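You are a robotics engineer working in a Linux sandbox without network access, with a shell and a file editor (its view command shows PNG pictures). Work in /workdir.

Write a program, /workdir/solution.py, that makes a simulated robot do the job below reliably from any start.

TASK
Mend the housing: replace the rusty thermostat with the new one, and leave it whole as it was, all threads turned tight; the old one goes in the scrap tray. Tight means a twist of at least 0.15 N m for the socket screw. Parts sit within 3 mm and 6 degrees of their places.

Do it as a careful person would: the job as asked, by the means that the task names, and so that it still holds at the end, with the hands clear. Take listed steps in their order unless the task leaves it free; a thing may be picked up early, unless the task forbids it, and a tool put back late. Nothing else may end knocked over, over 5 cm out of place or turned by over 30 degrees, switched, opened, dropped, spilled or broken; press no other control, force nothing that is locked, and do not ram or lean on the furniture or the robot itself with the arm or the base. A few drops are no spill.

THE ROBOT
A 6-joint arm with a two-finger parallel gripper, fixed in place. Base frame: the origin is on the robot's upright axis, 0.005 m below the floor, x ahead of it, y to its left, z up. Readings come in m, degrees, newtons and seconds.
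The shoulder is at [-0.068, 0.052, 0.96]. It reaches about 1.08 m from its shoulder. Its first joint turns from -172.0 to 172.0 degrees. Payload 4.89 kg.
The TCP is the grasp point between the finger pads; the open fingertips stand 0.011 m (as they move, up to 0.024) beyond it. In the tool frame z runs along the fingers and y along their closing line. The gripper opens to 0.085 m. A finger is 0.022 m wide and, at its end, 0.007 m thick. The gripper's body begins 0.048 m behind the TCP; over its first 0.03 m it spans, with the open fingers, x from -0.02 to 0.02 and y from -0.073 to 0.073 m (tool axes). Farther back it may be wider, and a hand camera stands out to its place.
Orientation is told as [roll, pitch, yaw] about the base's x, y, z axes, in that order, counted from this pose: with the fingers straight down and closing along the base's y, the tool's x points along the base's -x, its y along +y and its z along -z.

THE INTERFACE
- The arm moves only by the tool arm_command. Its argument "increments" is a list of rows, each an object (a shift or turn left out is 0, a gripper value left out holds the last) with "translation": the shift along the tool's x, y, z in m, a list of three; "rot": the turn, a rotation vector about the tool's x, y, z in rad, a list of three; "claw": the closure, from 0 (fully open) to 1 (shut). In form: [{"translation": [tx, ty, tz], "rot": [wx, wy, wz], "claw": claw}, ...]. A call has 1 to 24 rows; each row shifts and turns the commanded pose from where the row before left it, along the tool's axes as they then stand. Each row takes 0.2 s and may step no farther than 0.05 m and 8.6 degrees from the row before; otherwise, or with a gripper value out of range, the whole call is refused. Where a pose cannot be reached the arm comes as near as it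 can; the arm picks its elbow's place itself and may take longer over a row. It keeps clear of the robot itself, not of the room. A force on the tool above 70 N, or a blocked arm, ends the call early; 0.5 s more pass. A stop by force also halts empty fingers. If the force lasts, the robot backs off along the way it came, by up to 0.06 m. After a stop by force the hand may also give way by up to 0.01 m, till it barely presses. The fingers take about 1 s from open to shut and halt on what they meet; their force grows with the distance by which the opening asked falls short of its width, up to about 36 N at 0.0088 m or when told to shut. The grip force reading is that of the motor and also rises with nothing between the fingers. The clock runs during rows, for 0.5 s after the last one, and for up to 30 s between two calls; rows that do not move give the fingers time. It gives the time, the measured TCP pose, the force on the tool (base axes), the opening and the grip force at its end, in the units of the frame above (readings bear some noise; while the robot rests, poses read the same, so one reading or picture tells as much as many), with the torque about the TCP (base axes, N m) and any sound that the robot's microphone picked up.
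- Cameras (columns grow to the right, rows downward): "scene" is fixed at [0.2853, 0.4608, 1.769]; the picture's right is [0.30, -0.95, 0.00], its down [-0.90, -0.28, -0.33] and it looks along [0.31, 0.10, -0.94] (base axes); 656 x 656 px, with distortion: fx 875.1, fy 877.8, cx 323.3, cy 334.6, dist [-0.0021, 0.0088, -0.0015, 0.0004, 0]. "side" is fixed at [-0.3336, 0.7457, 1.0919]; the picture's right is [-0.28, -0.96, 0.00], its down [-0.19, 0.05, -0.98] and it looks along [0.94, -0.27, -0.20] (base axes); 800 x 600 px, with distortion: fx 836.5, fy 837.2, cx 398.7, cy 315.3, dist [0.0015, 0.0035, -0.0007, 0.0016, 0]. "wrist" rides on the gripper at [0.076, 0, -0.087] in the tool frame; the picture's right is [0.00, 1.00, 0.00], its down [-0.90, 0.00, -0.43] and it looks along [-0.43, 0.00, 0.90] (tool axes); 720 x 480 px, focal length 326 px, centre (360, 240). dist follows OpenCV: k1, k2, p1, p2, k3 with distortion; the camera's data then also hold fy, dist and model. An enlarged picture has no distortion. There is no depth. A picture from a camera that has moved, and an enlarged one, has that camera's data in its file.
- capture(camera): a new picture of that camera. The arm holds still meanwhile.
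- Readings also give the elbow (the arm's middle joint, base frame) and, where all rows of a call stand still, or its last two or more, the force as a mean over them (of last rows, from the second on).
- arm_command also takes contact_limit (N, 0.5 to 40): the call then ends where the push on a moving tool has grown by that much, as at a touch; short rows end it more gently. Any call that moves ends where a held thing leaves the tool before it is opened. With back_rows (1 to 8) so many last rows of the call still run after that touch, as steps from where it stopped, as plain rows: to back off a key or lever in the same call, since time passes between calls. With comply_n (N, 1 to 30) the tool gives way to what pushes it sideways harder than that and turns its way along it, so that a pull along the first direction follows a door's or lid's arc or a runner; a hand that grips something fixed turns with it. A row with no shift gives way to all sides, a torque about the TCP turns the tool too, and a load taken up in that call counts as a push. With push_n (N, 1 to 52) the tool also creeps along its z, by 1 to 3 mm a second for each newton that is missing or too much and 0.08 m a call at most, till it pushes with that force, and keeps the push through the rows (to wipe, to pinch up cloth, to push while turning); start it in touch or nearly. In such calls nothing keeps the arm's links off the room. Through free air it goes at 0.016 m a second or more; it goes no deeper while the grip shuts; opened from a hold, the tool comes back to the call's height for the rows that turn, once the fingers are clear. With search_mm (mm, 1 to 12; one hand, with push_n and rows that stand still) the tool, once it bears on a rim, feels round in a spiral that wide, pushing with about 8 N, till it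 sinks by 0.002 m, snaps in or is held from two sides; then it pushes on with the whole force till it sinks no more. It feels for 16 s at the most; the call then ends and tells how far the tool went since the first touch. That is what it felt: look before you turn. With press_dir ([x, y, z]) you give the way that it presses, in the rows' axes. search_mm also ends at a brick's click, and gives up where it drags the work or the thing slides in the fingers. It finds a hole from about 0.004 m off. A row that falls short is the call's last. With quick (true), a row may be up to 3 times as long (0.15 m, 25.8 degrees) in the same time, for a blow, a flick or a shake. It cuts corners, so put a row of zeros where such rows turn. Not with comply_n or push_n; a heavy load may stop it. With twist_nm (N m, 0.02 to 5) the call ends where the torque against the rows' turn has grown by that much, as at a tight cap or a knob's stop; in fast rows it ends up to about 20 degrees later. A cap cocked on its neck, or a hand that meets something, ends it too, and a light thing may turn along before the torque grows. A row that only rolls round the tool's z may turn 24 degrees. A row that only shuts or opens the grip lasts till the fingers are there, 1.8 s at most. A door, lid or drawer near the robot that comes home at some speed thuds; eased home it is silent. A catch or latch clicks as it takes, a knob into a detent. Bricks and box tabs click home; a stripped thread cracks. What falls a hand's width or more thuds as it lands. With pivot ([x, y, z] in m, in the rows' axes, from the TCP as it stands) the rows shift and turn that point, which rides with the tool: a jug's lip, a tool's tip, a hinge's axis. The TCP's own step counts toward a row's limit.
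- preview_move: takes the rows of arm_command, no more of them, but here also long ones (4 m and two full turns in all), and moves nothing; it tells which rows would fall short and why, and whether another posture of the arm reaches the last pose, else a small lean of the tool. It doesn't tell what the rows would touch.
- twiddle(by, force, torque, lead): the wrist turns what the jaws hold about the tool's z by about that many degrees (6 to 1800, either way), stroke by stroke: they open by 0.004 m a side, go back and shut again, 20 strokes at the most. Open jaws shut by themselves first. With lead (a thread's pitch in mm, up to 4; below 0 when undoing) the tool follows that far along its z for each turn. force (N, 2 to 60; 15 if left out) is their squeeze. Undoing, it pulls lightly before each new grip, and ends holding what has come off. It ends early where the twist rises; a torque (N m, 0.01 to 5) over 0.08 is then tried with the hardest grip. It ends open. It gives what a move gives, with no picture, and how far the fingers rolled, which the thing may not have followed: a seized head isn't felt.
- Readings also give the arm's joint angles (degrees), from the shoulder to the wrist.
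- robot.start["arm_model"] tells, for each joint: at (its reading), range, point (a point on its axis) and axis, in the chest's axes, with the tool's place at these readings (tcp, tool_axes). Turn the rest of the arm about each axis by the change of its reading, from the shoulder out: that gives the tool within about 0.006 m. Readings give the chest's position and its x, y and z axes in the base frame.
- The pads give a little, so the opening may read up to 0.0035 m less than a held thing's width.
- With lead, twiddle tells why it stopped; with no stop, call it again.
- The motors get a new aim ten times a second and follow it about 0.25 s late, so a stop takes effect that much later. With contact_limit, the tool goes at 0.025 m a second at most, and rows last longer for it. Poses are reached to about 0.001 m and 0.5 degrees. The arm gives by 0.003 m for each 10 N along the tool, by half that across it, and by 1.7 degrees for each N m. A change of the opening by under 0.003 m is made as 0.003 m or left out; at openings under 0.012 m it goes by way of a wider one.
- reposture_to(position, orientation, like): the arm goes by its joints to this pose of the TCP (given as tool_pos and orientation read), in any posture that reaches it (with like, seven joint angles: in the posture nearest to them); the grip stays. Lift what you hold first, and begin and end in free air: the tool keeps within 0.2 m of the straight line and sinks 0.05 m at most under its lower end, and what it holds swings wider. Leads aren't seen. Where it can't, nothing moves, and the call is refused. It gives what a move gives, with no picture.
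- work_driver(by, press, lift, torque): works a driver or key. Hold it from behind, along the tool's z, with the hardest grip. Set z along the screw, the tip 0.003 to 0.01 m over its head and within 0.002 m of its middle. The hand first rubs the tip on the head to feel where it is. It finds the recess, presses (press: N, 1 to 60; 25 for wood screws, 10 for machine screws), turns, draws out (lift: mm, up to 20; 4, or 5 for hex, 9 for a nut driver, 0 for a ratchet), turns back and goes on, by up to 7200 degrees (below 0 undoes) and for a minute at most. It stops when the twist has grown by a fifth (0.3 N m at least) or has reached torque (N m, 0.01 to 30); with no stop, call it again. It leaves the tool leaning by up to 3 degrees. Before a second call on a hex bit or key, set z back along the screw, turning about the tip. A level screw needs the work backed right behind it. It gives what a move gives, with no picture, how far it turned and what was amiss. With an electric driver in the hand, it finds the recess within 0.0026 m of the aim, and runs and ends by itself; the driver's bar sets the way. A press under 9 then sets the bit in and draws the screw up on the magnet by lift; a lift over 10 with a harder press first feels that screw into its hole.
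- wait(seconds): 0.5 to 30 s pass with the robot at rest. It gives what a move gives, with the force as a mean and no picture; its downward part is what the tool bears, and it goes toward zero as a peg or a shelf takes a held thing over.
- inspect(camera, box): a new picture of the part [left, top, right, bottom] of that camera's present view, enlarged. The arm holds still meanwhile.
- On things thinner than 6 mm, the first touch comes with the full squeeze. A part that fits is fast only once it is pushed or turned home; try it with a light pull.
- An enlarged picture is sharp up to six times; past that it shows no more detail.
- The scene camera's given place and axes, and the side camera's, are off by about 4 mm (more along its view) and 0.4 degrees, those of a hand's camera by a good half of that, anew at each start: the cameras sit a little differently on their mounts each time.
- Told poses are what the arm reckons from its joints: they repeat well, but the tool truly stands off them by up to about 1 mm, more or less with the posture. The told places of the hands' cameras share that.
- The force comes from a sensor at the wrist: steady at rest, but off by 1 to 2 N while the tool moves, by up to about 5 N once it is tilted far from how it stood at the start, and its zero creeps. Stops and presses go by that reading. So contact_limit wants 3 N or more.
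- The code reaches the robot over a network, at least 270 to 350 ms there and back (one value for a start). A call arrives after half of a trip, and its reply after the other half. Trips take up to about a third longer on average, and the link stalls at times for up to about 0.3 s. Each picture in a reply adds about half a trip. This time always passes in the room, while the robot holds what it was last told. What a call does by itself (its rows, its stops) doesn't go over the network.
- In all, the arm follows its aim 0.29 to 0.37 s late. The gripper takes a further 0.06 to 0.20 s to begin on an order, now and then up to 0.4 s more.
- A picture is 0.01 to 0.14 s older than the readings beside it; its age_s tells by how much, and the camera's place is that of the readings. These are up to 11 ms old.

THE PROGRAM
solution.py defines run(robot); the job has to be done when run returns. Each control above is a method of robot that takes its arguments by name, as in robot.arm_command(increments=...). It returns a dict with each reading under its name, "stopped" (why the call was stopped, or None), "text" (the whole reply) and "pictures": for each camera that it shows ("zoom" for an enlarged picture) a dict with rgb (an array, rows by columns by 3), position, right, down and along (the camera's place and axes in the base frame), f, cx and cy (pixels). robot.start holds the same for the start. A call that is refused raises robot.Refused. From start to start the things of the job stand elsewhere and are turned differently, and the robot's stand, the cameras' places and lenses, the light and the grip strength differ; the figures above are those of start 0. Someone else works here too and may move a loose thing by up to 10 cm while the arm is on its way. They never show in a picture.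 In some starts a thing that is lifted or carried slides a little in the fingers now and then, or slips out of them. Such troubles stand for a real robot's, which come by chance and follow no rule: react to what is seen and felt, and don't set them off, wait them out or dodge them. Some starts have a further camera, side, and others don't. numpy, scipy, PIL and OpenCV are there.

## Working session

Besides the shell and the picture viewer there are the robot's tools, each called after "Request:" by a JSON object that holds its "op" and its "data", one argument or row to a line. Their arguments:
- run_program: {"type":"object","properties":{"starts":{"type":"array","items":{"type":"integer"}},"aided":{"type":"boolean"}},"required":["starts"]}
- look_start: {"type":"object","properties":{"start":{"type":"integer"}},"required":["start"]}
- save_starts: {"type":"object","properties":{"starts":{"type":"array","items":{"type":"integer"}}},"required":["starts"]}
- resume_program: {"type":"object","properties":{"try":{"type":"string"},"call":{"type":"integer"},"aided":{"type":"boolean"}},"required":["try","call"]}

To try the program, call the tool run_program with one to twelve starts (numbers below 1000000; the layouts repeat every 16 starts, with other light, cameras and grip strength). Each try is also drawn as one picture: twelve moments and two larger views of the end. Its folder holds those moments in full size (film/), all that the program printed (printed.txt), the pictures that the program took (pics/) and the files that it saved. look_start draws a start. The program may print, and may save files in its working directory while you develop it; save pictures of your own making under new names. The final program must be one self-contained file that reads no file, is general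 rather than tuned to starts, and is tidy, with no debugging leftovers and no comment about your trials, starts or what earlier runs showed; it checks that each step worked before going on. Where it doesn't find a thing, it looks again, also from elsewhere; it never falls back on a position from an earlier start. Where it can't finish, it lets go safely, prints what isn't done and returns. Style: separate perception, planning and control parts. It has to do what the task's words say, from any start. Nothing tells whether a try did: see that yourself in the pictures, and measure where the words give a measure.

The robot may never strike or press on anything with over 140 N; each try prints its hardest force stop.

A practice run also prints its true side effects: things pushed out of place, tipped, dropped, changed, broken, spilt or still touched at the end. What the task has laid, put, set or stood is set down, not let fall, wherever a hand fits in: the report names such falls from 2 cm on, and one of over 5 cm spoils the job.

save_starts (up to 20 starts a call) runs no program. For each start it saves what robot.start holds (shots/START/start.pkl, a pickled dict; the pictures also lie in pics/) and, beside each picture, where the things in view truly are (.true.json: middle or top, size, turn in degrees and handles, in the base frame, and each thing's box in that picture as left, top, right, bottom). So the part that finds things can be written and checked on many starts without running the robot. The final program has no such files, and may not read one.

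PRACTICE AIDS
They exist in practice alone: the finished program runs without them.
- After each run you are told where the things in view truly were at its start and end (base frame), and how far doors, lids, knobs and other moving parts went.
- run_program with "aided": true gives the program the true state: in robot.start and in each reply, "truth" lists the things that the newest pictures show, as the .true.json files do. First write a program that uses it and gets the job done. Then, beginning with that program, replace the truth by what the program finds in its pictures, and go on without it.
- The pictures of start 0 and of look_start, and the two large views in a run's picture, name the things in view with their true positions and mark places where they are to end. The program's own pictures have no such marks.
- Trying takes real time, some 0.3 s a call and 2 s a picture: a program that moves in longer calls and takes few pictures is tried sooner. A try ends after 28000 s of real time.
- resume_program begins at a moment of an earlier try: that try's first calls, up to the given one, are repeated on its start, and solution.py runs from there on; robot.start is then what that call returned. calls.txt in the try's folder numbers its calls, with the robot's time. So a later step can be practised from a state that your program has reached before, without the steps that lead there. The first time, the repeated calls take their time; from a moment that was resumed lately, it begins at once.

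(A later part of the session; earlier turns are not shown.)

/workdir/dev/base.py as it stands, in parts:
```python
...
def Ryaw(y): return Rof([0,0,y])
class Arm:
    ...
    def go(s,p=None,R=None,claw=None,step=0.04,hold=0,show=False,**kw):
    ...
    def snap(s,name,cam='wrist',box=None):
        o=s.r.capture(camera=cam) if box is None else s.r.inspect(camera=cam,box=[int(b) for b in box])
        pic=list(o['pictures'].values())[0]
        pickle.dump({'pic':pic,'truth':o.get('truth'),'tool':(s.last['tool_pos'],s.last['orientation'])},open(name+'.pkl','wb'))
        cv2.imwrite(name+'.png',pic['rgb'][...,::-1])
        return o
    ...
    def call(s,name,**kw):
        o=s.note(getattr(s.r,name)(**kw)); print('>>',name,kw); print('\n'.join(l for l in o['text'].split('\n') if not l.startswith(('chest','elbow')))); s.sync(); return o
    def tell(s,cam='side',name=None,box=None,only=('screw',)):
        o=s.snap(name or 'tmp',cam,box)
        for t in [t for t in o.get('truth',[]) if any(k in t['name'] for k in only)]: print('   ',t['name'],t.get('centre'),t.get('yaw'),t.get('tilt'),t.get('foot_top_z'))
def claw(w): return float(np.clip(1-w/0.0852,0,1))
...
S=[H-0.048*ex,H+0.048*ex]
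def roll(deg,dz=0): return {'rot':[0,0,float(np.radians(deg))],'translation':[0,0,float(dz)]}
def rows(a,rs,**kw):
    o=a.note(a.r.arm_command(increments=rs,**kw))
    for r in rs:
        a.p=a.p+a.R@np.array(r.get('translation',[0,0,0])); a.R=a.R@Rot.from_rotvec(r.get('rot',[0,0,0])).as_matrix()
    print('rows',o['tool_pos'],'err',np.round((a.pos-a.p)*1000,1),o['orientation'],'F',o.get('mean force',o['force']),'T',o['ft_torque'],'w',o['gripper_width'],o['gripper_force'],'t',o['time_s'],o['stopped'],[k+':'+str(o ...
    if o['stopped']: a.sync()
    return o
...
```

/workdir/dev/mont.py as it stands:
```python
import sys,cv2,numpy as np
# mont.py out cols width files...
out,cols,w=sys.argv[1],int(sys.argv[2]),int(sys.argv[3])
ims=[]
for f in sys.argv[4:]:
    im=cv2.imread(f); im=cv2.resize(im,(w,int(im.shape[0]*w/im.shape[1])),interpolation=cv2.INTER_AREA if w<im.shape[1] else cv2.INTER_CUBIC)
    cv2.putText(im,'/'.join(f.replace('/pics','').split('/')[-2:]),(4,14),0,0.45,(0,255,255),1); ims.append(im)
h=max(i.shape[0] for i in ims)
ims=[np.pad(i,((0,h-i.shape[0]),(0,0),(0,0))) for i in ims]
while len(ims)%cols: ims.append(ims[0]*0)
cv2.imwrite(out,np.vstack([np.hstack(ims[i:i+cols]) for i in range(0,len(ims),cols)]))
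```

Request:
{"op": "run_program", "data": {
  "starts": [0],
  "aided": true
}}

```text
start 0: the program ran to its end; ended at 192 s after 51 calls; force stops 0; side effects: none; picture: runs/005_start0/film.png
truly, at the start (base frame, m): new thermostat middle [0.675, 0.446, 0.773], turned -41.0 degrees; water outlet middle [0.66, 0.583, 0.839], turned -52.0 degrees; socket screw middle [0.631, 0.62, 0.81], turned -52.0 degrees; socket screw middle [0.69, 0.545, 0.81], turned -52.0 degrees; rusty thermostat middle [0.66, 0.583, 0.797], turned -52.0 degrees; scrap top [0.498, 0.706, 0.749], turned -34.0 degrees
truly, at the end (base frame, m): new thermostat middle [0.675, 0.446, 0.773], turned -41.0 degrees; water outlet middle [0.66, 0.582, 0.839], turned -52.0 degrees; socket screw middle [0.63, 0.62, 0.817], turned -95.0 degrees; socket screw middle [0.69, 0.545, 0.81], turned -52.0 degrees; scrap top [0.498, 0.706, 0.749], turned -34.0 degrees; scrap tray middle [0.498, 0.706, 0.762], turned -34.0 degrees; leaflet middle [0.86, 0.737, 0.878], turned -58.0 degrees; hex key middle [0.807, 0.419, 0.818], turned -52.0 degrees
116.9 None []
real 5.151561498641968
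    socket screw [0.631, 0.62, 0.817] 68.0 0 [0.803, 0.831]
    socket screw [0.69, 0.545, 0.81] -52.0 0 [0.796, 0.824]
rows [0.6305, 0.6205, 0.8508] err [-0.2 -0.   0.8] [-0.2, 0.0, -88.1] F [-0.1, 0.2, 1.3] T [-0.05, -0.02, 0.0] w 0.0187 0.1 t 125.3 None []
real 5.1373374462127686
    socket screw [0.631, 0.62, 0.817] -115.0 0 [0.803, 0.831]
    socket screw [0.69, 0.545, 0.81] -52.0 0 [0.796, 0.824]
rows [0.6308, 0.6196, 0.8512] err [ 0.1 -0.9  0.5] [-0.2, -0.2, -88.1] F [0.5, 0.3, 0.7] T [-0.07, 0.07, 0.01] w 0.0187 0.1 t 134.1 None []
real 5.543263673782349
    socket screw [0.631, 0.62, 0.817] 70.0 0 [0.803, 0.831]
    socket screw [0.69, 0.545, 0.81] -52.0 0 [0.796, 0.824]
rows [0.6306, 0.6201, 0.8522] err [-0.1 -0.4  0.7] [-0.1, -0.1, -88.3] F [0.1, -0.4, 0.0] T [0.03, 0.01, 0.0] w 0.0187 0.1 t 143.2 None []
real 5.767265319824219
    socket screw [0.631, 0.62, 0.817] -106.0 0 [0.803, 0.831]
    socket screw [0.69, 0.545, 0.81] -52.0 0 [0.796, 0.824]
rows [0.6309, 0.6194, 0.8533] err [ 0.2 -1.1  1.1] [-0.1, 0.0, -88.3] F [0.3, -0.2, 0.3] T [0.02, 0.04, 0.01] w 0.0187 0.1 t 157.0 None []
real 8.061724662780762
    socket screw [0.63, 0.62, 0.817] 84.0 0 [0.803, 0.831]
    socket screw [0.69, 0.545, 0.81] -52.0 0 [0.796, 0.824]
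rows [0.631, 0.6202, 0.8541] err [ 0.3 -0.3  1.1] [-0.1, 0.2, -88.2] F [-0.2, -0.1, 0.2] T [0.0, -0.03, 0.01] w 0.0187 0.1 t 170.2 None []
real 7.605797529220581
    socket screw [0.631, 0.62, 0.817] -115.0 0 [0.803, 0.831]
    socket screw [0.69, 0.545, 0.81] -52.0 0 [0.796, 0.824]
rows [0.6305, 0.6199, 0.8552] err [-0.2 -0.6  1.5] [0.0, 0.2, -52.3] F [-0.1, 0.2, 1.2] T [-0.07, -0.04, -0.01] w 0.0089 0.0 t 173.4 stopped in row 3: the held thing left the tool; the commanded pose is now the measured one []
real 1.7235891819000244
    socket screw [0.631, 0.621, 0.817] -100.0 0 [0.803, 0.831]
    socket screw [0.69, 0.545, 0.81] -52.0 0 [0.796, 0.824]
rows [0.631, 0.6203, 0.856] err [0.5 0.4 0.1] [0.0, 0.3, -52.4] F [0.1, 0.5, 0.4] T [-0.1, 0.0, 0.01] w 0.0192 0.1 t 182.2 None []
real 5.398331165313721
    socket screw [0.63, 0.62, 0.817] -95.0 0 [0.803, 0.831]
    socket screw [0.69, 0.545, 0.81] -52.0 0 [0.796, 0.824]
rows [0.6309, 0.6201, 0.857] err [0.4 0.2 0.3] [0.1, 0.3, -52.5] F [0.5, -0.3, 1.4] T [0.02, 0.07, 0.0] w 0.0187 0.0 t 191.1 None []
real 4.4749226570129395
    socket screw [0.63, 0.62, 0.817] -95.0 0 [0.803, 0.831]
    socket screw [0.69, 0.545, 0.81] -52.0 0 [0.796, 0.824]
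```

```bash
cd /workdir; cat runs/005_start0/printed.txt | grep -v "0.545" | cut -c1-200
```

```text
go [0.6307 0.6205 0.945 ] err [-0.  -0.7 -1. ] [0.0, -0.1, -88.3] F [0.4, 0.0, 0.8] T [-0.02, 0.03, 0.01] w 0.0204 0.2 t 3.9 None []
go [0.6307 0.6205 0.855 ] err [-0.  -0.5 -0.8] [0.1, -0.1, -88.2] F [-0.1, 0.3, 0.2] T [-0.05, -0.01, 0.01] w 0.0204 0.1 t 5.5 None []
go [0.6307 0.6205 0.8415] err [-0.2 -0.4 -1.1] [0.1, -0.1, -88.2] F [0.4, 0.3, 0.6] T [-0.06, 0.05, 0.03] w 0.0204 0.0 t 7.5 None []
rows [0.6308, 0.6202, 0.8408] err [ 0.1 -0.3 -0.7] [0.1, -0.1, -88.2] F [1.63, 0.05, 0.65] T [0.0, 0.03, 0.02] w 0.0127 36.0 t 9.5 None []
rows [0.6308, 0.6201, 0.8409] err [ 0.1 -0.4 -0.6] [0.1, 0.0, -87.3] F [0.8, -0.01, 0.59] T [-0.07, 0.09, -0.04] w 0.0127 36.0 t 11.1 None []
rows [0.6308, 0.6201, 0.8409] err [ 0.1 -0.4 -0.6] [0.2, 0.0, -86.2] F [-0.25, -0.48, 0.55] T [0.08, -0.08, 0.02] w 0.0132 35.9 t 12.7 None []
rows [0.6308, 0.62, 0.841] err [ 0.1 -0.5 -0.5] [0.2, 0.0, -85.1] F [0.15, -0.48, 3.18] T [-0.03, 0.03, 0.09] w 0.0115 36.0 t 14.3 None []
rows [0.6308, 0.62, 0.841] err [ 0.1 -0.5 -0.5] [0.2, 0.0, -84.1] F [0.38, 0.02, 3.75] T [-0.07, 0.03, 0.03] w 0.0115 35.3 t 15.9 None []
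rows [0.6308, 0.6199, 0.841] err [ 0.1 -0.6 -0.5] [0.2, 0.0, -83.1] F [0.17, 0.34, 3.96] T [0.01, 0.08, -0.01] w 0.0115 35.8 t 17.5 None []
rows [0.631, 0.6199, 0.8411] err [ 0.3 -0.6 -0.4] [-0.2, -0.1, -82.1] F [-0.22, 0.33, 3.93] T [-0.17, -0.08, 0.0] w 0.0115 35.5 t 19.1 None []
rows [0.631, 0.62, 0.8411] err [ 0.3 -0.5 -0.4] [-0.1, -0.1, -81.1] F [0.13, 0.45, 3.75] T [-0.12, -0.02, -0.05] w 0.0112 35.5 t 20.7 None []
rows [0.631, 0.62, 0.8411] err [ 0.3 -0.5 -0.4] [-0.1, -0.1, -80.2] F [0.09, 0.82, 3.92] T [-0.2, -0.01, -0.03] w 0.0112 36.1 t 22.3 None []
rows [0.6311, 0.6202, 0.8413] err [ 0.4 -0.3 -0.2] [0.0, -0.1, -16.1] F [2.25, 1.65, 3.29] T [0.01, 0.01, -0.01] w 0.0115 35.8 t 24.3 None []
rows [0.631, 0.6201, 0.8406] err [ 0.3 -0.4 -1.1] [-0.1, -0.1, -88.3] F [0.1, 0.1, -0.1] T [-0.02, 0.01, 0.0] w 0.0187 0.0 t 26.8 None []
    socket screw [0.631, 0.62, 0.81] 14.0 0 [0.796, 0.824]
rows [0.6308, 0.6204, 0.8421] err [ 0.1 -0.1 -0.4] [-0.1, -0.2, -88.2] F [-0.2, -0.3, 0.5] T [0.02, -0.03, 0.0] w 0.0196 0.0 t 35.6 None []
real 8.16608715057373
    socket screw [0.631, 0.62, 0.811] -151.0 0 [0.797, 0.825]
rows [0.6305, 0.62, 0.842] err [-0.2 -0.5 -1.2] [-0.2, 0.0, -88.2] F [0.3, -0.5, 1.4] T [0.05, 0.04, 0.01] w 0.0192 0.1 t 44.6 None []
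real 7.639942646026611
    socket screw [0.631, 0.62, 0.811] 47.0 0 [0.797, 0.825]
rows [0.6305, 0.62, 0.8434] err [-0.2 -0.5 -0.6] [0.1, 0.0, -88.2] F [0.1, 0.0, 0.9] T [-0.02, 0.01, -0.01] w 0.0187 0.0 t 54.0 None []
real 8.191983222961426
    socket screw [0.631, 0.62, 0.812] -109.0 0 [0.798, 0.826]
rows [0.6309, 0.6199, 0.8445] err [ 0.2 -0.6 -0.2] [0.0, 0.1, -88.2] F [-0.3, 0.0, 0.2] T [-0.02, -0.04, 0.01] w 0.0187 0.0 t 62.9 None []
real 6.324370622634888
    socket screw [0.631, 0.62, 0.813] 62.0 0 [0.799, 0.827]
rows [0.6309, 0.6201, 0.8449] err [ 0.2 -0.4 -0.6] [0.1, -0.1, -88.2] F [-0.4, 0.0, 0.7] T [-0.01, -0.06, 0.01] w 0.0187 0.0 t 72.1 None []
real 6.872939109802246
    socket screw [0.631, 0.62, 0.813] -112.0 0 [0.799, 0.827]
rows [0.6309, 0.6203, 0.8463] err [ 0.2 -0.2  0.1] [0.1, 0.0, -88.0] F [-0.6, -0.5, 0.4] T [0.05, -0.09, -0.01] w 0.0187 0.0 t 81.1 None []
real 6.673131465911865
    socket screw [0.631, 0.62, 0.814] 65.0 0 [0.8, 0.828]
rows [0.6307, 0.6201, 0.8472] err [-0.  -0.4  0.2] [0.1, 0.0, -88.0] F [1.1, -0.4, 0.9] T [0.03, 0.16, 0.02] w 0.0187 0.1 t 89.7 None []
real 6.1555750370025635
    socket screw [0.631, 0.62, 0.815] -114.0 0 [0.801, 0.829]
rows [0.6308, 0.6201, 0.8484] err [ 0.1 -0.4  0.7] [0.1, -0.1, -88.2] F [-0.2, 0.1, 0.6] T [-0.03, -0.03, 0.0] w 0.0187 0.0 t 98.7 None []
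real 6.040851831436157
    socket screw [0.631, 0.62, 0.815] 64.0 0 [0.801, 0.829]
rows [0.6308, 0.6203, 0.849] err [ 0.1 -0.2  0.5] [0.2, 0.0, -88.2] F [0.0, -0.1, 1.1] T [-0.02, 0.0, 0.0] w 0.0187 0.0 t 108.0 None []
real 5.989962100982666
    socket screw [0.631, 0.62, 0.816] -112.0 0 [0.802, 0.83]
rows [0.6308, 0.6203, 0.8501] err [ 0.1 -0.2  0.9] [0.1, 0.0, -88.2] F [0.2, 0.5, 0.5] T [-0.08, 0.04, 0.01] w 0.0187 0.0 t 116.9 None []
real 5.151561498641968
    socket screw [0.631, 0.62, 0.817] 68.0 0 [0.803, 0.831]
rows [0.6305, 0.6205, 0.8508] err [-0.2 -0.   0.8] [-0.2, 0.0, -88.1] F [-0.1, 0.2, 1.3] T [-0.05, -0.02, 0.0] w 0.0187 0.1 t 125.3 None []
real 5.1373374462127686
    socket screw [0.631, 0.62, 0.817] -115.0 0 [0.803, 0.831]
rows [0.6308, 0.6196, 0.8512] err [ 0.1 -0.9  0.5] [-0.2, -0.2, -88.1] F [0.5, 0.3, 0.7] T [-0.07, 0.07, 0.01] w 0.0187 0.1 t 134.1 None []
real 5.543263673782349
    socket screw [0.631, 0.62, 0.817] 70.0 0 [0.803, 0.831]
rows [0.6306, 0.6201, 0.8522] err [-0.1 -0.4  0.7] [-0.1, -0.1, -88.3] F [0.1, -0.4, 0.0] T [0.03, 0.01, 0.0] w 0.0187 0.1 t 143.2 None []
real 5.767265319824219
    socket screw [0.631, 0.62, 0.817] -106.0 0 [0.803, 0.831]
rows [0.6309, 0.6194, 0.8533] err [ 0.2 -1.1  1.1] [-0.1, 0.0, -88.3] F [0.3, -0.2, 0.3] T [0.02, 0.04, 0.01] w 0.0187 0.1 t 157.0 None []
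real 8.061724662780762
    socket screw [0.63, 0.62, 0.817] 84.0 0 [0.803, 0.831]
rows [0.631, 0.6202, 0.8541] err [ 0.3 -0.3  1.1] [-0.1, 0.2, -88.2] F [-0.2, -0.1, 0.2] T [0.0, -0.03, 0.01] w 0.0187 0.1 t 170.2 None []
real 7.605797529220581
    socket screw [0.631, 0.62, 0.817] -115.0 0 [0.803, 0.831]
rows [0.6305, 0.6199, 0.8552] err [-0.2 -0.6  1.5] [0.0, 0.2, -52.3] F [-0.1, 0.2, 1.2] T [-0.07, -0.04, -0.01] w 0.0089 0.0 t 173.4 stopped in row 3: the held thing left the tool; the commanded pose 
real 1.7235891819000244
    socket screw [0.631, 0.621, 0.817] -100.0 0 [0.803, 0.831]
rows [0.631, 0.6203, 0.856] err [0.5 0.4 0.1] [0.0, 0.3, -52.4] F [0.1, 0.5, 0.4] T [-0.1, 0.0, 0.01] w 0.0192 0.1 t 182.2 None []
real 5.398331165313721
    socket screw [0.63, 0.62, 0.817] -95.0 0 [0.803, 0.831]
rows [0.6309, 0.6201, 0.857] err [0.4 0.2 0.3] [0.1, 0.3, -52.5] F [0.5, -0.3, 1.4] T [0.02, 0.07, 0.0] w 0.0187 0.0 t 191.1 None []
real 4.4749226570129395
    socket screw [0.63, 0.62, 0.817] -95.0 0 [0.803, 0.831]
```

```bash
cd /workdir; cat dev/base.py > solution.py; cat >> solution.py <<'E'
import time
def run(robot):
    a=Arm(robot)
    a.go(S[0]+ez*0.2,Ryaw(yaw+30),claw=claw(0.02))
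    a.go(S[0]+ez*0.11)
    a.go(S[0]+ez*0.0965,step=0.003)
    rows(a,[{'claw':1},Z,Z])
    for i in range(8):
        rows(a,[roll(4),Z,Z]); a.tell('wrist','s',[280,200,440,360])
    rows(a,[roll(4)]*7+[Z,Z]); a.tell('wrist','s',[280,200,440,360])
    a.call('wait',seconds=1)
    rows(a,[{'claw':claw(0.02)},Z,Z]); a.tell('wrist','s',[280,200,440,360])
    rows(a,[{'claw':1},Z,Z]); a.tell('wrist','s',[280,200,440,360])
    for i in range(10):
        rows(a,[roll(-3),Z,Z]); a.tell('wrist','s',[280,200,440,360])
    rows(a,[roll(-15)]*2+[Z,Z]); a.tell('wrist','s',[280,200,440,360])
    o=rows(a,[roll(3)]*20+[Z,Z],twist_nm=0.25); print(o['text']); a.tell('wrist','s',[280,200,440,360])
    rows(a,[{'claw':claw(0.02)},Z,Z])
    a.go(R=Ryaw(yaw+25))
    a.call('twiddle',by=50,force=36,torque=0.3,lead=1.25); a.tell('wrist','s',[280,200,440,360])
E
```

```text
(no output)
```

Request:
{"op": "run_program", "data": {
  "starts": [0],
  "aided": true
}}

```text
start 0: the program ran to its end; ended at 82 s after 55 calls; force stops 0; side effects: none; picture: runs/006_start0/film.png
truly, at the start (base frame, m): new thermostat middle [0.675, 0.446, 0.773], turned -41.0 degrees; water outlet middle [0.66, 0.583, 0.839], turned -52.0 degrees; socket screw middle [0.631, 0.62, 0.81], turned -52.0 degrees; socket screw middle [0.69, 0.545, 0.81], turned -52.0 degrees; rusty thermostat middle [0.66, 0.583, 0.797], turned -52.0 degrees; scrap top [0.498, 0.706, 0.749], turned -34.0 degrees
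truly, at the end (base frame, m): new thermostat middle [0.675, 0.446, 0.773], turned -41.0 degrees; water outlet middle [0.66, 0.583, 0.839], turned -52.0 degrees; socket screw middle [0.631, 0.62, 0.81], turned -61.0 degrees; socket screw middle [0.69, 0.545, 0.81], turned -52.0 degrees; scrap top [0.498, 0.706, 0.749], turned -34.0 degrees; scrap tray middle [0.498, 0.706, 0.762], turned -34.0 degrees; leaflet middle [0.86, 0.737, 0.878], turned -58.0 degrees; hex key middle [0.807, 0.419, 0.818], turned -52.0 degrees
 0.8399] err [ 0.1 -0.1 -1.3] [-0.1, 0.0, -58.1] F [0.1, 0.65, 1.16] T [-0.1, -0.03, -0.02] w 0.0127 36.3 t 54.6 None []
    socket screw [0.631, 0.62, 0.81] -47.0 0 [0.796, 0.824]
    socket screw [0.69, 0.545, 0.81] -52.0 0 [0.796, 0.824]
rows [0.6308, 0.6203, 0.84] err [ 0.1 -0.1 -1.2] [-0.1, 0.0, -55.1] F [-0.01, 0.12, 0.74] T [-0.02, 0.0, -0.01] w 0.0127 36.6 t 56.8 None []
    socket screw [0.631, 0.62, 0.81] -44.0 0 [0.796, 0.824]
    socket screw [0.69, 0.545, 0.81] -52.0 0 [0.796, 0.824]
rows [0.6308, 0.6203, 0.84] err [ 0.1 -0.1 -1.2] [-0.1, 0.0, -52.4] F [-0.47, 0.25, 0.77] T [-0.01, -0.11, -0.01] w 0.0127 35.7 t 59.2 None []
    socket screw [0.631, 0.62, 0.81] -41.0 0 [0.796, 0.824]
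    socket screw [0.69, 0.545, 0.81] -52.0 0 [0.796, 0.824]
rows [0.6307, 0.6202, 0.8401] err [ 0.  -0.2 -1.1] [0.0, 0.0, -22.1] F [-0.29, -0.53, 1.24] T [0.01, -0.04, 0.03] w 0.0127 36.1 t 61.6 None []
    socket screw [0.631, 0.62, 0.81] -11.0 0 [0.796, 0.824]
    socket screw [0.69, 0.545, 0.81] -52.0 0 [0.796, 0.824]
rows [0.6309, 0.6203, 0.84] err [ 0.2 -0.1 -1.2] [-0.1, 0.0, -81.8] F [-0.16, 0.25, 0.96] T [-0.07, -0.11, 0.14] w 0.0132 35.6 t 68.8 None []
time_s: 68.8
tool_pos: [0.6309, 0.6203, 0.84]
orientation: [-0.1, 0.0, -81.8]
force: [-0.5, 0.2, 0.5]
mean force: [-0.16, 0.25, 0.96]
ft_torque: [-0.07, -0.11, 0.14]
gripper_width: 0.0132
gripper_force: 35.6
joint angles: [38.2, 56.9, 0.0, 49.4, 106.2, 89.9, 120.1]
elbow: [0.3349, 0.226, 1.192]
joints allow a turn about the tool's z of: [50.0, -290.0]
chest position: [-0.0, -0.0001, 0.96]
chest axes: [[1.0, 0.0, 0.0], [0.0, 1.0, 0.0], [0.0, 0.0, 1.0]]
    socket screw [0.631, 0.62, 0.81] -57.0 0 [0.796, 0.824]
    socket screw [0.69, 0.545, 0.81] -52.0 0 [0.796, 0.824]
rows [0.6309, 0.6203, 0.84] err [ 0.2 -0.1 -1.2] [-0.1, 0.0, -81.9] F [-0.32, 0.32, 0.84] T [-0.08, -0.03, 0.01] w 0.0196 0.1 t 71.2 None []
go [0.6307 0.6204 0.8412] err [ 0.   0.  -1.2] [0.0, 0.0, -27.2] F [0.1, 0.0, 0.5] T [-0.02, 0.02, 0.0] w 0.0196 0.0 t 73.7 None []
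>> twiddle {'by': 50, 'force': 36, 'torque': 0.3, 'lead': 1.25}
time_s: 81.6
tool_pos: [0.6309, 0.6203, 0.84]
orientation: [-0.1, 0.0, -77.0]
force: [-0.1, 0.1, 1.1]
mean force: [-0.16, 0.01, 1.07]
ft_torque: [-0.03, -0.02, 0.01]
gripper_width: 0.0196
gripper_force: 0.1
joint angles: [38.2, 56.9, 0.0, 49.4, 106.2, 89.9, 115.2]
fingers rolled: 50.0
strokes: 1
    socket screw [0.631, 0.62, 0.81] -61.0 0 [0.796, 0.824]
    socket screw [0.69, 0.545, 0.81] -52.0 0 [0.796, 0.824]
```

```bash
cd /workdir; cat runs/006_start0/printed.txt | grep -v "0.545" | cut -c1-200 | sed 's/rows \[[^]]*\]//' | head -58
```

```text
go [0.6307 0.6205 0.945 ] err [-0.1 -0.2 -1.4] [-0.1, 0.1, -22.2] F [0.7, -0.3, 0.5] T [0.03, 0.08, 0.0] w 0.0204 0.2 t 3.9 None []
go [0.6307 0.6205 0.855 ] err [-0.  -0.3 -0.6] [0.1, 0.0, -22.1] F [0.0, 0.5, 0.3] T [-0.1, -0.01, 0.01] w 0.0204 0.0 t 5.5 None []
go [0.6307 0.6205 0.8415] err [-0.5 -0.5 -1.1] [0.0, 0.0, -22.1] F [0.6, 0.4, 0.5] T [-0.07, 0.08, 0.01] w 0.0204 0.0 t 7.5 None []
 err [-0.3 -0.1 -0.6] [0.1, 0.0, -22.1] F [1.17, 1.06, 0.67] T [0.04, 0.07, 0.0] w 0.0132 36.4 t 9.5 None []
 err [-0.4 -0.1 -0.6] [0.1, 0.0, -25.7] F [-0.18, -0.1, 1.23] T [0.02, -0.07, 0.09] w 0.0124 35.9 t 11.1 None []
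    socket screw [0.631, 0.62, 0.81] -53.0 0 [0.796, 0.824]
 err [-0.3  0.1 -0.6] [0.0, 0.0, -29.9] F [0.08, 0.55, 3.71] T [-0.03, 0.01, 0.16] w 0.0115 36.0 t 13.3 None []
    socket screw [0.631, 0.62, 0.81] -57.0 0 [0.796, 0.824]
 err [-0.3  0.1 -0.5] [0.0, 0.0, -33.8] F [0.38, 0.26, 4.0] T [0.01, 0.01, 0.22] w 0.0115 35.7 t 15.5 None []
    socket screw [0.631, 0.62, 0.81] -60.0 0 [0.796, 0.824]
 err [-0.3  0.1 -0.5] [0.0, 0.0, -37.7] F [0.25, 0.65, 3.92] T [-0.02, -0.14, 0.24] w 0.012 35.4 t 17.6 None []
    socket screw [0.631, 0.62, 0.81] -63.0 0 [0.796, 0.824]
 err [-0.2 -0.  -0.4] [0.2, 0.1, -41.6] F [0.27, 2.17, 4.2] T [0.02, 0.1, 0.2] w 0.012 36.0 t 19.8 None []
    socket screw [0.631, 0.62, 0.81] -63.0 0 [0.796, 0.824]
 err [-0.2 -0.  -0.4] [0.2, 0.1, -45.8] F [0.91, -0.01, 3.24] T [0.02, 0.17, 0.16] w 0.0127 35.8 t 21.9 None []
    socket screw [0.631, 0.62, 0.81] -64.0 0 [0.796, 0.824]
 err [-0.2  0.1 -0.4] [0.2, 0.1, -49.7] F [0.51, 0.79, 3.56] T [-0.01, -0.07, 0.17] w 0.0127 35.7 t 24.1 None []
    socket screw [0.631, 0.62, 0.81] -64.0 0 [0.796, 0.824]
 err [-0.2  0.2 -0.4] [0.2, 0.1, -53.6] F [0.87, 0.58, 3.95] T [-0.04, 0.08, 0.17] w 0.0127 35.7 t 26.3 None []
    socket screw [0.631, 0.62, 0.81] -64.0 0 [0.796, 0.824]
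 err [-0.  -0.1 -0.3] [0.1, -0.1, -81.9] F [-0.85, 0.62, 2.85] T [-0.03, -0.15, -0.02] w 0.0127 36.0 t 29.7 None []
    socket screw [0.631, 0.62, 0.81] -65.0 0 [0.796, 0.824]
>> wait {'seconds': 1}
time_s: 32.3
tool_pos: [0.6307, 0.6204, 0.8412]
orientation: [0.1, -0.1, -81.9]
force: [-0.4, 0.2, 2.2]
mean force: [-0.75, 0.18, 2.83]
ft_torque: [-0.03, -0.16, -0.03]
gripper_width: 0.0124
gripper_force: 35.9
joint angles: [38.3, 56.9, 0.0, 49.3, 106.2, 90.2, 120.2]
 err [ 0.1 -0.2 -1.1] [0.1, -0.1, -81.9] F [-1.05, 0.01, 0.8] T [0.0, -0.12, 0.01] w 0.0196 0.0 t 34.1 None []
    socket screw [0.631, 0.62, 0.81] -64.0 0 [0.796, 0.824]
 err [ 0.1 -0.2 -1. ] [0.1, -0.1, -82.0] F [-0.71, 0.01, 0.24] T [-0.07, -0.09, -0.02] w 0.0127 35.7 t 36.7 None []
    socket screw [0.631, 0.62, 0.81] -64.0 0 [0.796, 0.824]
 err [ 0.1 -0.2 -1.1] [0.1, -0.1, -79.2] F [-0.67, 0.21, 0.46] T [-0.05, -0.1, -0.1] w 0.0127 36.2 t 38.9 None []
    socket screw [0.631, 0.62, 0.81] -64.0 0 [0.796, 0.824]
 err [ 0.1 -0.2 -1.2] [0.1, -0.1, -76.5] F [-0.05, -0.53, 0.8] T [0.07, 0.0, -0.2] w 0.0127 36.2 t 41.3 None []
    socket screw [0.631, 0.62, 0.81] -64.0 0 [0.796, 0.824]
 err [ 0.1 -0.1 -1.2] [0.0, 0.0, -73.5] F [-0.11, 0.04, 0.81] T [0.0, 0.04, -0.18] w 0.0127 35.8 t 43.5 None []
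    socket screw [0.631, 0.62, 0.81] -62.0 0 [0.796, 0.824]
 err [ 0.1 -0.1 -1.2] [0.0, 0.0, -70.5] F [0.08, -0.03, 1.46] T [-0.07, 0.11, -0.12] w 0.0127 36.2 t 45.7 None []
    socket screw [0.631, 0.62, 0.81] -60.0 0 [0.796, 0.824]
 err [ 0.1 -0.1 -1.2] [-0.1, 0.0, -67.3] F [-0.11, 0.2, 1.43] T [0.04, -0.12, -0.09] w 0.0127 35.5 t 47.9 None []
    socket screw [0.631, 0.62, 0.81] -57.0 0 [0.796, 0.824]
 err [ 0.1 -0.1 -1.3] [-0.1, 0.0, -64.1] F [-0.34, 0.13, 0.97] T [-0.14, 0.02, -0.04] w 0.0127 35.7 t 50.2 None []
    socket screw [0.631, 0.62, 0.81] -53.0 0 [0.796, 0.824]
 err [ 0.1 -0.1 -1.3] [-0.1, 0.0, -61.1] F [-0.31, 0.22, 0.87] T [0.04, -0.11, -0.01] w 0.0127 35.7 t 52.4 None []
    socket screw [0.631, 0.62, 0.81] -50.0 0 [0.796, 0.824]
 err [ 0.1 -0.1 -1.3] [-0.1, 0.0, -58.1] F [0.1, 0.65, 1.16] T [-0.1, -0.03, -0.02] w 0.0127 36.3 t 54.6 None []
    socket screw [0.631, 0.62, 0.81] -47.0 0 [0.796, 0.824]
 err [ 0.1 -0.1 -1.2] [-0.1, 0.0, -55.1] F [-0.01, 0.12, 0.74] T [-0.02, 0.0, -0.01] w 0.0127 36.6 t 56.8 None []
    socket screw [0.631, 0.62, 0.81] -44.0 0 [0.796, 0.824]
 err [ 0.1 -0.1 -1.2] [-0.1, 0.0, -52.4] F [-0.47, 0.25, 0.77] T [-0.01, -0.11, -0.01] w 0.0127 35.7 t 59.2 None []
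    socket screw [0.631, 0.62, 0.81] -41.0 0 [0.796, 0.824]
 err [ 0.  -0.2 -1.1] [0.0, 0.0, -22.1] F [-0.29, -0.53, 1.24] T [0.01, -0.04, 0.03] w 0.0127 36.1 t 61.6 None []
    socket screw [0.631, 0.62, 0.81] -11.0 0 [0.796, 0.824]
```

```bash
cd /workdir; cat >> dev/base.py <<'E'
def stroke(sgn,dz,grip=0.008):
    st=[24,24,24,4]
    return [{'claw':claw(grip)}]+[roll(sgn*d,sgn*dz*d/76) for d in st]+[Z,{'claw':claw(0.019)}]+[roll(-sgn*d) for d in st]+[Z]
E
cat dev/base.py > solution.py; cat >> solution.py <<'E'
def run(robot):
    a=Arm(robot)
    B=[200,240,460,440]
    for k in (0,1):
        a.go(S[k]+ez*0.18,Ryaw(yaw+180*k-38) if k==0 else Ryaw(yaw+60),claw=claw(0.02))
        a.go(R=Ryaw(yaw+180*k-38))
        a.go(S[k]+ez*0.11)
        a.go(S[k]+ez*0.0965,step=0.003)
        for i in range(14):
            rows(a,stroke(-1,0.00125*76/360)*2)
            if i in (0,1,5,10,11,12,13): a.tell('wrist','s%d_%d'%(k,i),[280,200,440,360])
        rows(a,[{'claw':claw(0.008)},Z,Z])
        a.go(a.p+ez*0.002,step=0.001,hold=3)
        a.go(a.p-ez*0.002,step=0.001,hold=3)
        rows(a,[{'claw':claw(0.02)},Z,Z])
        a.go(S[k]+ez*0.18)
    a.go(H+ez*0.18,Ryaw(yaw+90),claw=claw(0.055))
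    a.snap('o0',box=[240,120,480,280])
    a.go(H+ez*0.135)
    rows(a,[{'claw':1},Z,Z])
    a.snap('o1'); a.tell('side','so1',B,only=('screw','outlet'))
    for i in range(3):
        a.go(a.p+ez*0.005,step=0.001,hold=3)
    a.tell('side','so2',B,only=('screw','outlet'))
    a.go(a.p+ez*0.03,step=0.005,hold=3)
    a.snap('o2'); a.tell('side','so3',B,only=('screw','outlet'))
    a.snap('o2z',box=[225,130,495,310])
    P=H-0.13*ey-0.04*ex
    a.go(P+ez*0.18,step=0.02)
    a.go(P+ez*0.10,step=0.02)
    a.go(P+ez*0.07,step=0.001,contact_limit=4)
    a.tell('side','so4',B,only=('screw','outlet'))
    rows(a,[{'claw':claw(0.055)},Z,Z])
    a.go(P+ez*0.12,step=0.02)
    a.snap('o3z',box=[225,110,495,290]); a.tell('side','so5',B,only=('screw','outlet'))
    a.go(H+ez*0.14)
    a.snap('h0z',box=[225,110,495,290])
    a.go(H+ez*0.12+ey*0.076)
    a.snap('h1z',box=[210,0,510,200])
E
```

```text
(no output)
```

Request:
{"op": "run_program", "data": {
  "starts": [0],
  "aided": true
}}

```text
start 0: the program ran to its end; ended at 299 s after 87 calls; force stops 0; side effects: none; picture: runs/007_start0/film.png
truly, at the start (base frame, m): new thermostat middle [0.675, 0.446, 0.773], turned -41.0 degrees; water outlet middle [0.66, 0.583, 0.839], turned -52.0 degrees; socket screw middle [0.631, 0.62, 0.81], turned -52.0 degrees; socket screw middle [0.69, 0.545, 0.81], turned -52.0 degrees; rusty thermostat middle [0.66, 0.583, 0.797], turned -52.0 degrees; scrap top [0.498, 0.706, 0.749], turned -34.0 degrees
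truly, at the end (base frame, m): new thermostat middle [0.675, 0.446, 0.773], turned -41.0 degrees; water outlet middle [0.66, 0.582, 0.839], turned -51.0 degrees; socket screw middle [0.631, 0.62, 0.816], turned -105.0 degrees; socket screw middle [0.69, 0.545, 0.816], turned -165.0 degrees; rusty thermostat middle [0.66, 0.583, 0.797], turned -52.0 degrees; scrap top [0.498, 0.706, 0.749], turned -34.0 degrees; leaflet middle [0.86, 0.737, 0.878], turned -58.0 degrees; hex key middle [0.807, 0.419, 0.818], turned -52.0 degrees; scrap tray middle [0.498, 0.706, 0.762], turned -34.0 degrees
261.2 None []
    water outlet [0.66, 0.583, 0.839] -52.0 0 [0.803, 0.875]
    socket screw [0.631, 0.62, 0.816] -105.0 0 [0.802, 0.83]
    socket screw [0.69, 0.545, 0.816] -165.0 0 [0.802, 0.83]
go [0.6603 0.5827 0.885 ] err [ 0.  -0.2  0.4] [-0.1, 0.1, 37.7] F [0.0, 0.1, -1.6] T [-0.04, 0.01, 0.0] w 0.034 36.1 t 265.4 None []
go [0.6603 0.5827 0.89  ] err [ 0.2 -0.2 -2.7] [0.0, 0.2, 37.7] F [-0.5, -0.9, -11.3] T [-0.02, -0.04, 0.02] w 0.034 35.9 t 268.3 None []
go [0.6603 0.5827 0.895 ] err [ 0.3  0.  -6.3] [-0.1, 0.3, 37.7] F [-1.0, -1.9, -22.0] T [0.07, 0.12, 0.0] w 0.034 35.8 t 271.2 None []
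    water outlet [0.66, 0.583, 0.845] -52.0 0 [0.809, 0.881]
    socket screw [0.631, 0.62, 0.816] -105.0 0 [0.802, 0.83]
    socket screw [0.69, 0.545, 0.816] -165.0 0 [0.802, 0.83]
go [0.6603 0.5827 0.925 ] err [-0.1 -0.2 -5.6] [-0.2, -0.1, 37.7] F [0.3, 0.6, 0.0] T [-0.1, 0.05, 0.01] w 0.0 26.9 t 273.7 stopped in row 6: the held thing left the tool; the commanded pose is now the measured one []
    water outlet [0.66, 0.582, 0.839] -51.0 0 [0.803, 0.875]
    socket screw [0.631, 0.62, 0.816] -105.0 0 [0.802, 0.83]
    socket screw [0.69, 0.545, 0.816] -165.0 0 [0.802, 0.83]
go [0.5332 0.5342 0.925 ] err [-0.4 -0.9  0.1] [-0.2, -0.2, 37.7] F [0.6, 0.3, 0.1] T [-0.04, 0.09, 0.01] w 0.0 26.5 t 278.0 None []
go [0.5332 0.5342 0.845 ] err [-0.1 -0.1  0.7] [-0.1, -0.1, 37.7] F [0.4, -0.4, 1.4] T [0.04, 0.05, 0.02] w 0.0 26.2 t 280.0 None []
go [0.5332 0.5342 0.815 ] err [-0.2  0.1 -1.1] [-0.1, 0.0, 37.7] F [-0.4, 0.1, 0.7] T [-0.02, -0.06, 0.02] w 0.0 26.6 t 288.2 None []
    water outlet [0.66, 0.582, 0.839] -51.0 0 [0.803, 0.875]
    socket screw [0.631, 0.62, 0.816] -105.0 0 [0.802, 0.83]
    socket screw [0.69, 0.545, 0.816] -165.0 0 [0.802, 0.83]
rows [0.533, 0.5343, 0.814] err [-0.2  0.1 -1. ] [-0.1, -0.1, 37.7] F [-0.56, 0.07, 0.55] T [0.0, -0.06, 0.02] w 0.0552 0.0 t 291.6 None []
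go [0.5332 0.5342 0.865 ] err [-0.3 -0.1 -0.3] [-0.1, -0.1, 37.7] F [-0.3, -0.3, 0.0] T [0.03, -0.06, 0.0] w 0.0552 0.0 t 293.2 None []
    water outlet [0.66, 0.582, 0.839] -51.0 0 [0.803, 0.875]
    socket screw [0.631, 0.62, 0.816] -105.0 0 [0.802, 0.83]
    socket screw [0.69, 0.545, 0.816] -165.0 0 [0.802, 0.83]
go [0.6603 0.5827 0.885 ] err [-0.2  0.  -1.1] [-0.1, 0.1, 37.7] F [0.2, -0.4, 0.2] T [0.03, 0.02, 0.01] w 0.0552 0.1 t 296.2 None []
go [0.7202 0.6295 0.865 ] err [ 0.3  0.3 -0.4] [-0.2, -0.1, 37.7] F [0.1, 0.2, 1.1] T [-0.03, 0.01, 0.01] w 0.0552 0.0 t 298.4 None []
```

```bash
cd /workdir; cat runs/007_start0/printed.txt | cut -c1-200 | sed 's/rows \[[^]]*\]//' | grep -v "0.69, 0.545" | head -32;  cd runs/007_start0; python3 ../../dev/mont.py ../../pics/a.png 3 600 so1.png so2.png so3.png o2.png o2z.png so5.png o3z.png h0z.png h1z.png
```

```text
go [0.6307 0.6205 0.925 ] err [-0.2 -0.6 -1.1] [-0.4, -0.3, -89.9] F [0.7, -0.1, 0.8] T [0.0, 0.09, 0.01] w 0.0204 0.2 t 3.9 None []
go [0.6307 0.6205 0.925 ] err [-0.2 -0.5 -0.8] [-0.2, -0.2, -89.8] F [0.6, -0.7, 0.7] T [0.08, 0.07, -0.01] w 0.0204 0.0 t 5.1 None []
go [0.6307 0.6205 0.855 ] err [-0.2 -0.6 -0.1] [-0.3, -0.3, -89.8] F [-0.9, 0.2, 1.2] T [-0.05, -0.12, 0.01] w 0.0204 0.0 t 6.5 None []
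go [0.6307 0.6205 0.8415] err [-0.  -0.1 -0.4] [-0.2, -0.2, -89.8] F [0.0, 0.3, 0.9] T [-0.06, 0.0, 0.01] w 0.0204 0.2 t 8.4 None []
 err [ 0.2 -0.1 -0.3] [0.0, -0.1, -90.1] F [-0.2, 0.4, 1.0] T [-0.09, -0.02, 0.0] w 0.0192 0.0 t 15.7 None []
    socket screw [0.631, 0.62, 0.81] 91.0 0 [0.796, 0.824]
 err [-0.  -0.  -0.4] [0.0, -0.2, -90.0] F [0.1, -0.2, 0.5] T [0.01, -0.01, 0.0] w 0.0187 0.1 t 23.6 None []
    socket screw [0.631, 0.62, 0.811] -116.0 0 [0.797, 0.825]
 err [-0.4 -0.3 -0.4] [-0.2, 0.1, -90.1] F [0.5, -1.0, 0.3] T [0.12, 0.08, -0.01] w 0.0187 0.0 t 31.4 None []
 err [-0.  -0.3 -0. ] [0.0, 0.0, -90.3] F [-0.3, 0.2, 0.6] T [-0.05, -0.04, 0.0] w 0.0187 0.1 t 39.1 None []
 err [ 0.2 -0.4 -0.1] [0.0, 0.0, -90.0] F [0.2, 0.2, 0.5] T [-0.06, 0.04, 0.01] w 0.0187 0.1 t 46.6 None []
 err [ 0.3 -0.4 -0.2] [0.1, -0.1, -89.9] F [0.0, -0.1, 0.0] T [-0.01, 0.0, 0.01] w 0.0187 0.0 t 53.8 None []
    socket screw [0.631, 0.62, 0.813] 15.0 0 [0.799, 0.827]
 err [ 0.1 -0.2  0. ] [-0.1, 0.1, -90.3] F [-0.1, 0.0, 1.1] T [-0.02, -0.01, 0.0] w 0.0187 0.0 t 61.8 None []
 err [-0.3 -0.1  0.1] [-0.1, 0.1, -90.2] F [0.1, 0.1, 0.3] T [-0.02, 0.02, 0.0] w 0.0187 0.2 t 69.5 None []
 err [-0.1 -0.1  0.5] [0.0, 0.0, -90.0] F [-0.4, 0.1, 0.7] T [-0.04, -0.06, 0.0] w 0.0187 0.2 t 76.5 None []
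 err [-0.  -0.   0.4] [0.0, 0.0, -90.2] F [0.4, -0.1, 1.1] T [-0.02, 0.06, 0.0] w 0.0187 0.1 t 83.9 None []
 err [-0.  -0.   0.6] [0.0, -0.1, -90.0] F [0.3, -0.7, 0.5] T [0.08, 0.05, 0.0] w 0.0187 0.0 t 91.0 None []
    socket screw [0.631, 0.62, 0.815] -104.0 0 [0.801, 0.829]
 err [ 0.1 -0.   0.5] [0.1, -0.1, -89.9] F [-0.8, 0.2, 0.1] T [-0.05, -0.13, -0.01] w 0.0187 0.1 t 99.1 None []
    socket screw [0.631, 0.62, 0.815] 16.0 0 [0.801, 0.829]
 err [ 0.2 -0.2  0.5] [0.1, -0.1, -90.1] F [-0.4, -0.1, 0.3] T [0.0, -0.06, 0.01] w 0.0187 0.0 t 107.4 None []
    socket screw [0.631, 0.62, 0.816] 137.0 0 [0.802, 0.83]
 err [ 0.1 -0.2  0.4] [0.0, -0.1, -90.3] F [0.7, 0.2, 0.1] T [-0.05, 0.11, 0.01] w 0.0187 0.1 t 115.5 None []
    socket screw [0.631, 0.62, 0.816] -105.0 0 [0.802, 0.83]
 err [ 0.2 -0.2  0.4] [0.0, -0.1, -90.2] F [0.91, 0.2, -0.07] T [-0.06, 0.17, 0.02] w 0.0127 20.6 t 118.7 None []
go [0.6307 0.6205 0.8509] err [ 0.2 -0.2 -1.6] [-0.1, -0.2, -90.2] F [0.7, -0.3, -5.6] T [-0.03, 0.14, 0.04] w 0.0127 20.6 t 121.0 None []
go [0.6307 0.6205 0.8489] err [ 0.2 -0.2  0.4] [0.0, -0.2, -90.2] F [0.6, 0.1, 0.1] T [-0.1, 0.15, 0.03] w 0.0127 21.3 t 123.3 None []
 err [ 0.2 -0.2  0.4] [0.0, -0.1, -90.2] F [0.79, 0.27, -0.13] T [-0.07, 0.11, 0.01] w 0.0196 0.1 t 125.2 None []
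go [0.6307 0.6205 0.925 ] err [-0.2 -0.3 -0.2] [0.0, -0.1, -90.2] F [0.2, -0.2, 0.8] T [0.0, 0.03, 0.0] w 0.0196 0.0 t 126.7 None []
go [0.6899 0.5449 0.925 ] err [-0.4 -1.   0.5] [0.1, 0.0, 7.9] F [0.2, 0.0, 0.2] T [-0.06, 0.03, 0.0] w 0.0196 0.0 t 130.3 None []
go [0.6899 0.5449 0.925 ] err [-0.5 -0.8  0.7] [-0.2, -0.1, 89.9] F [-0.8, 0.5, 0.1] T [-0.1, -0.1, 0.0] w 0.0196 0.0 t 133.5 None []
```

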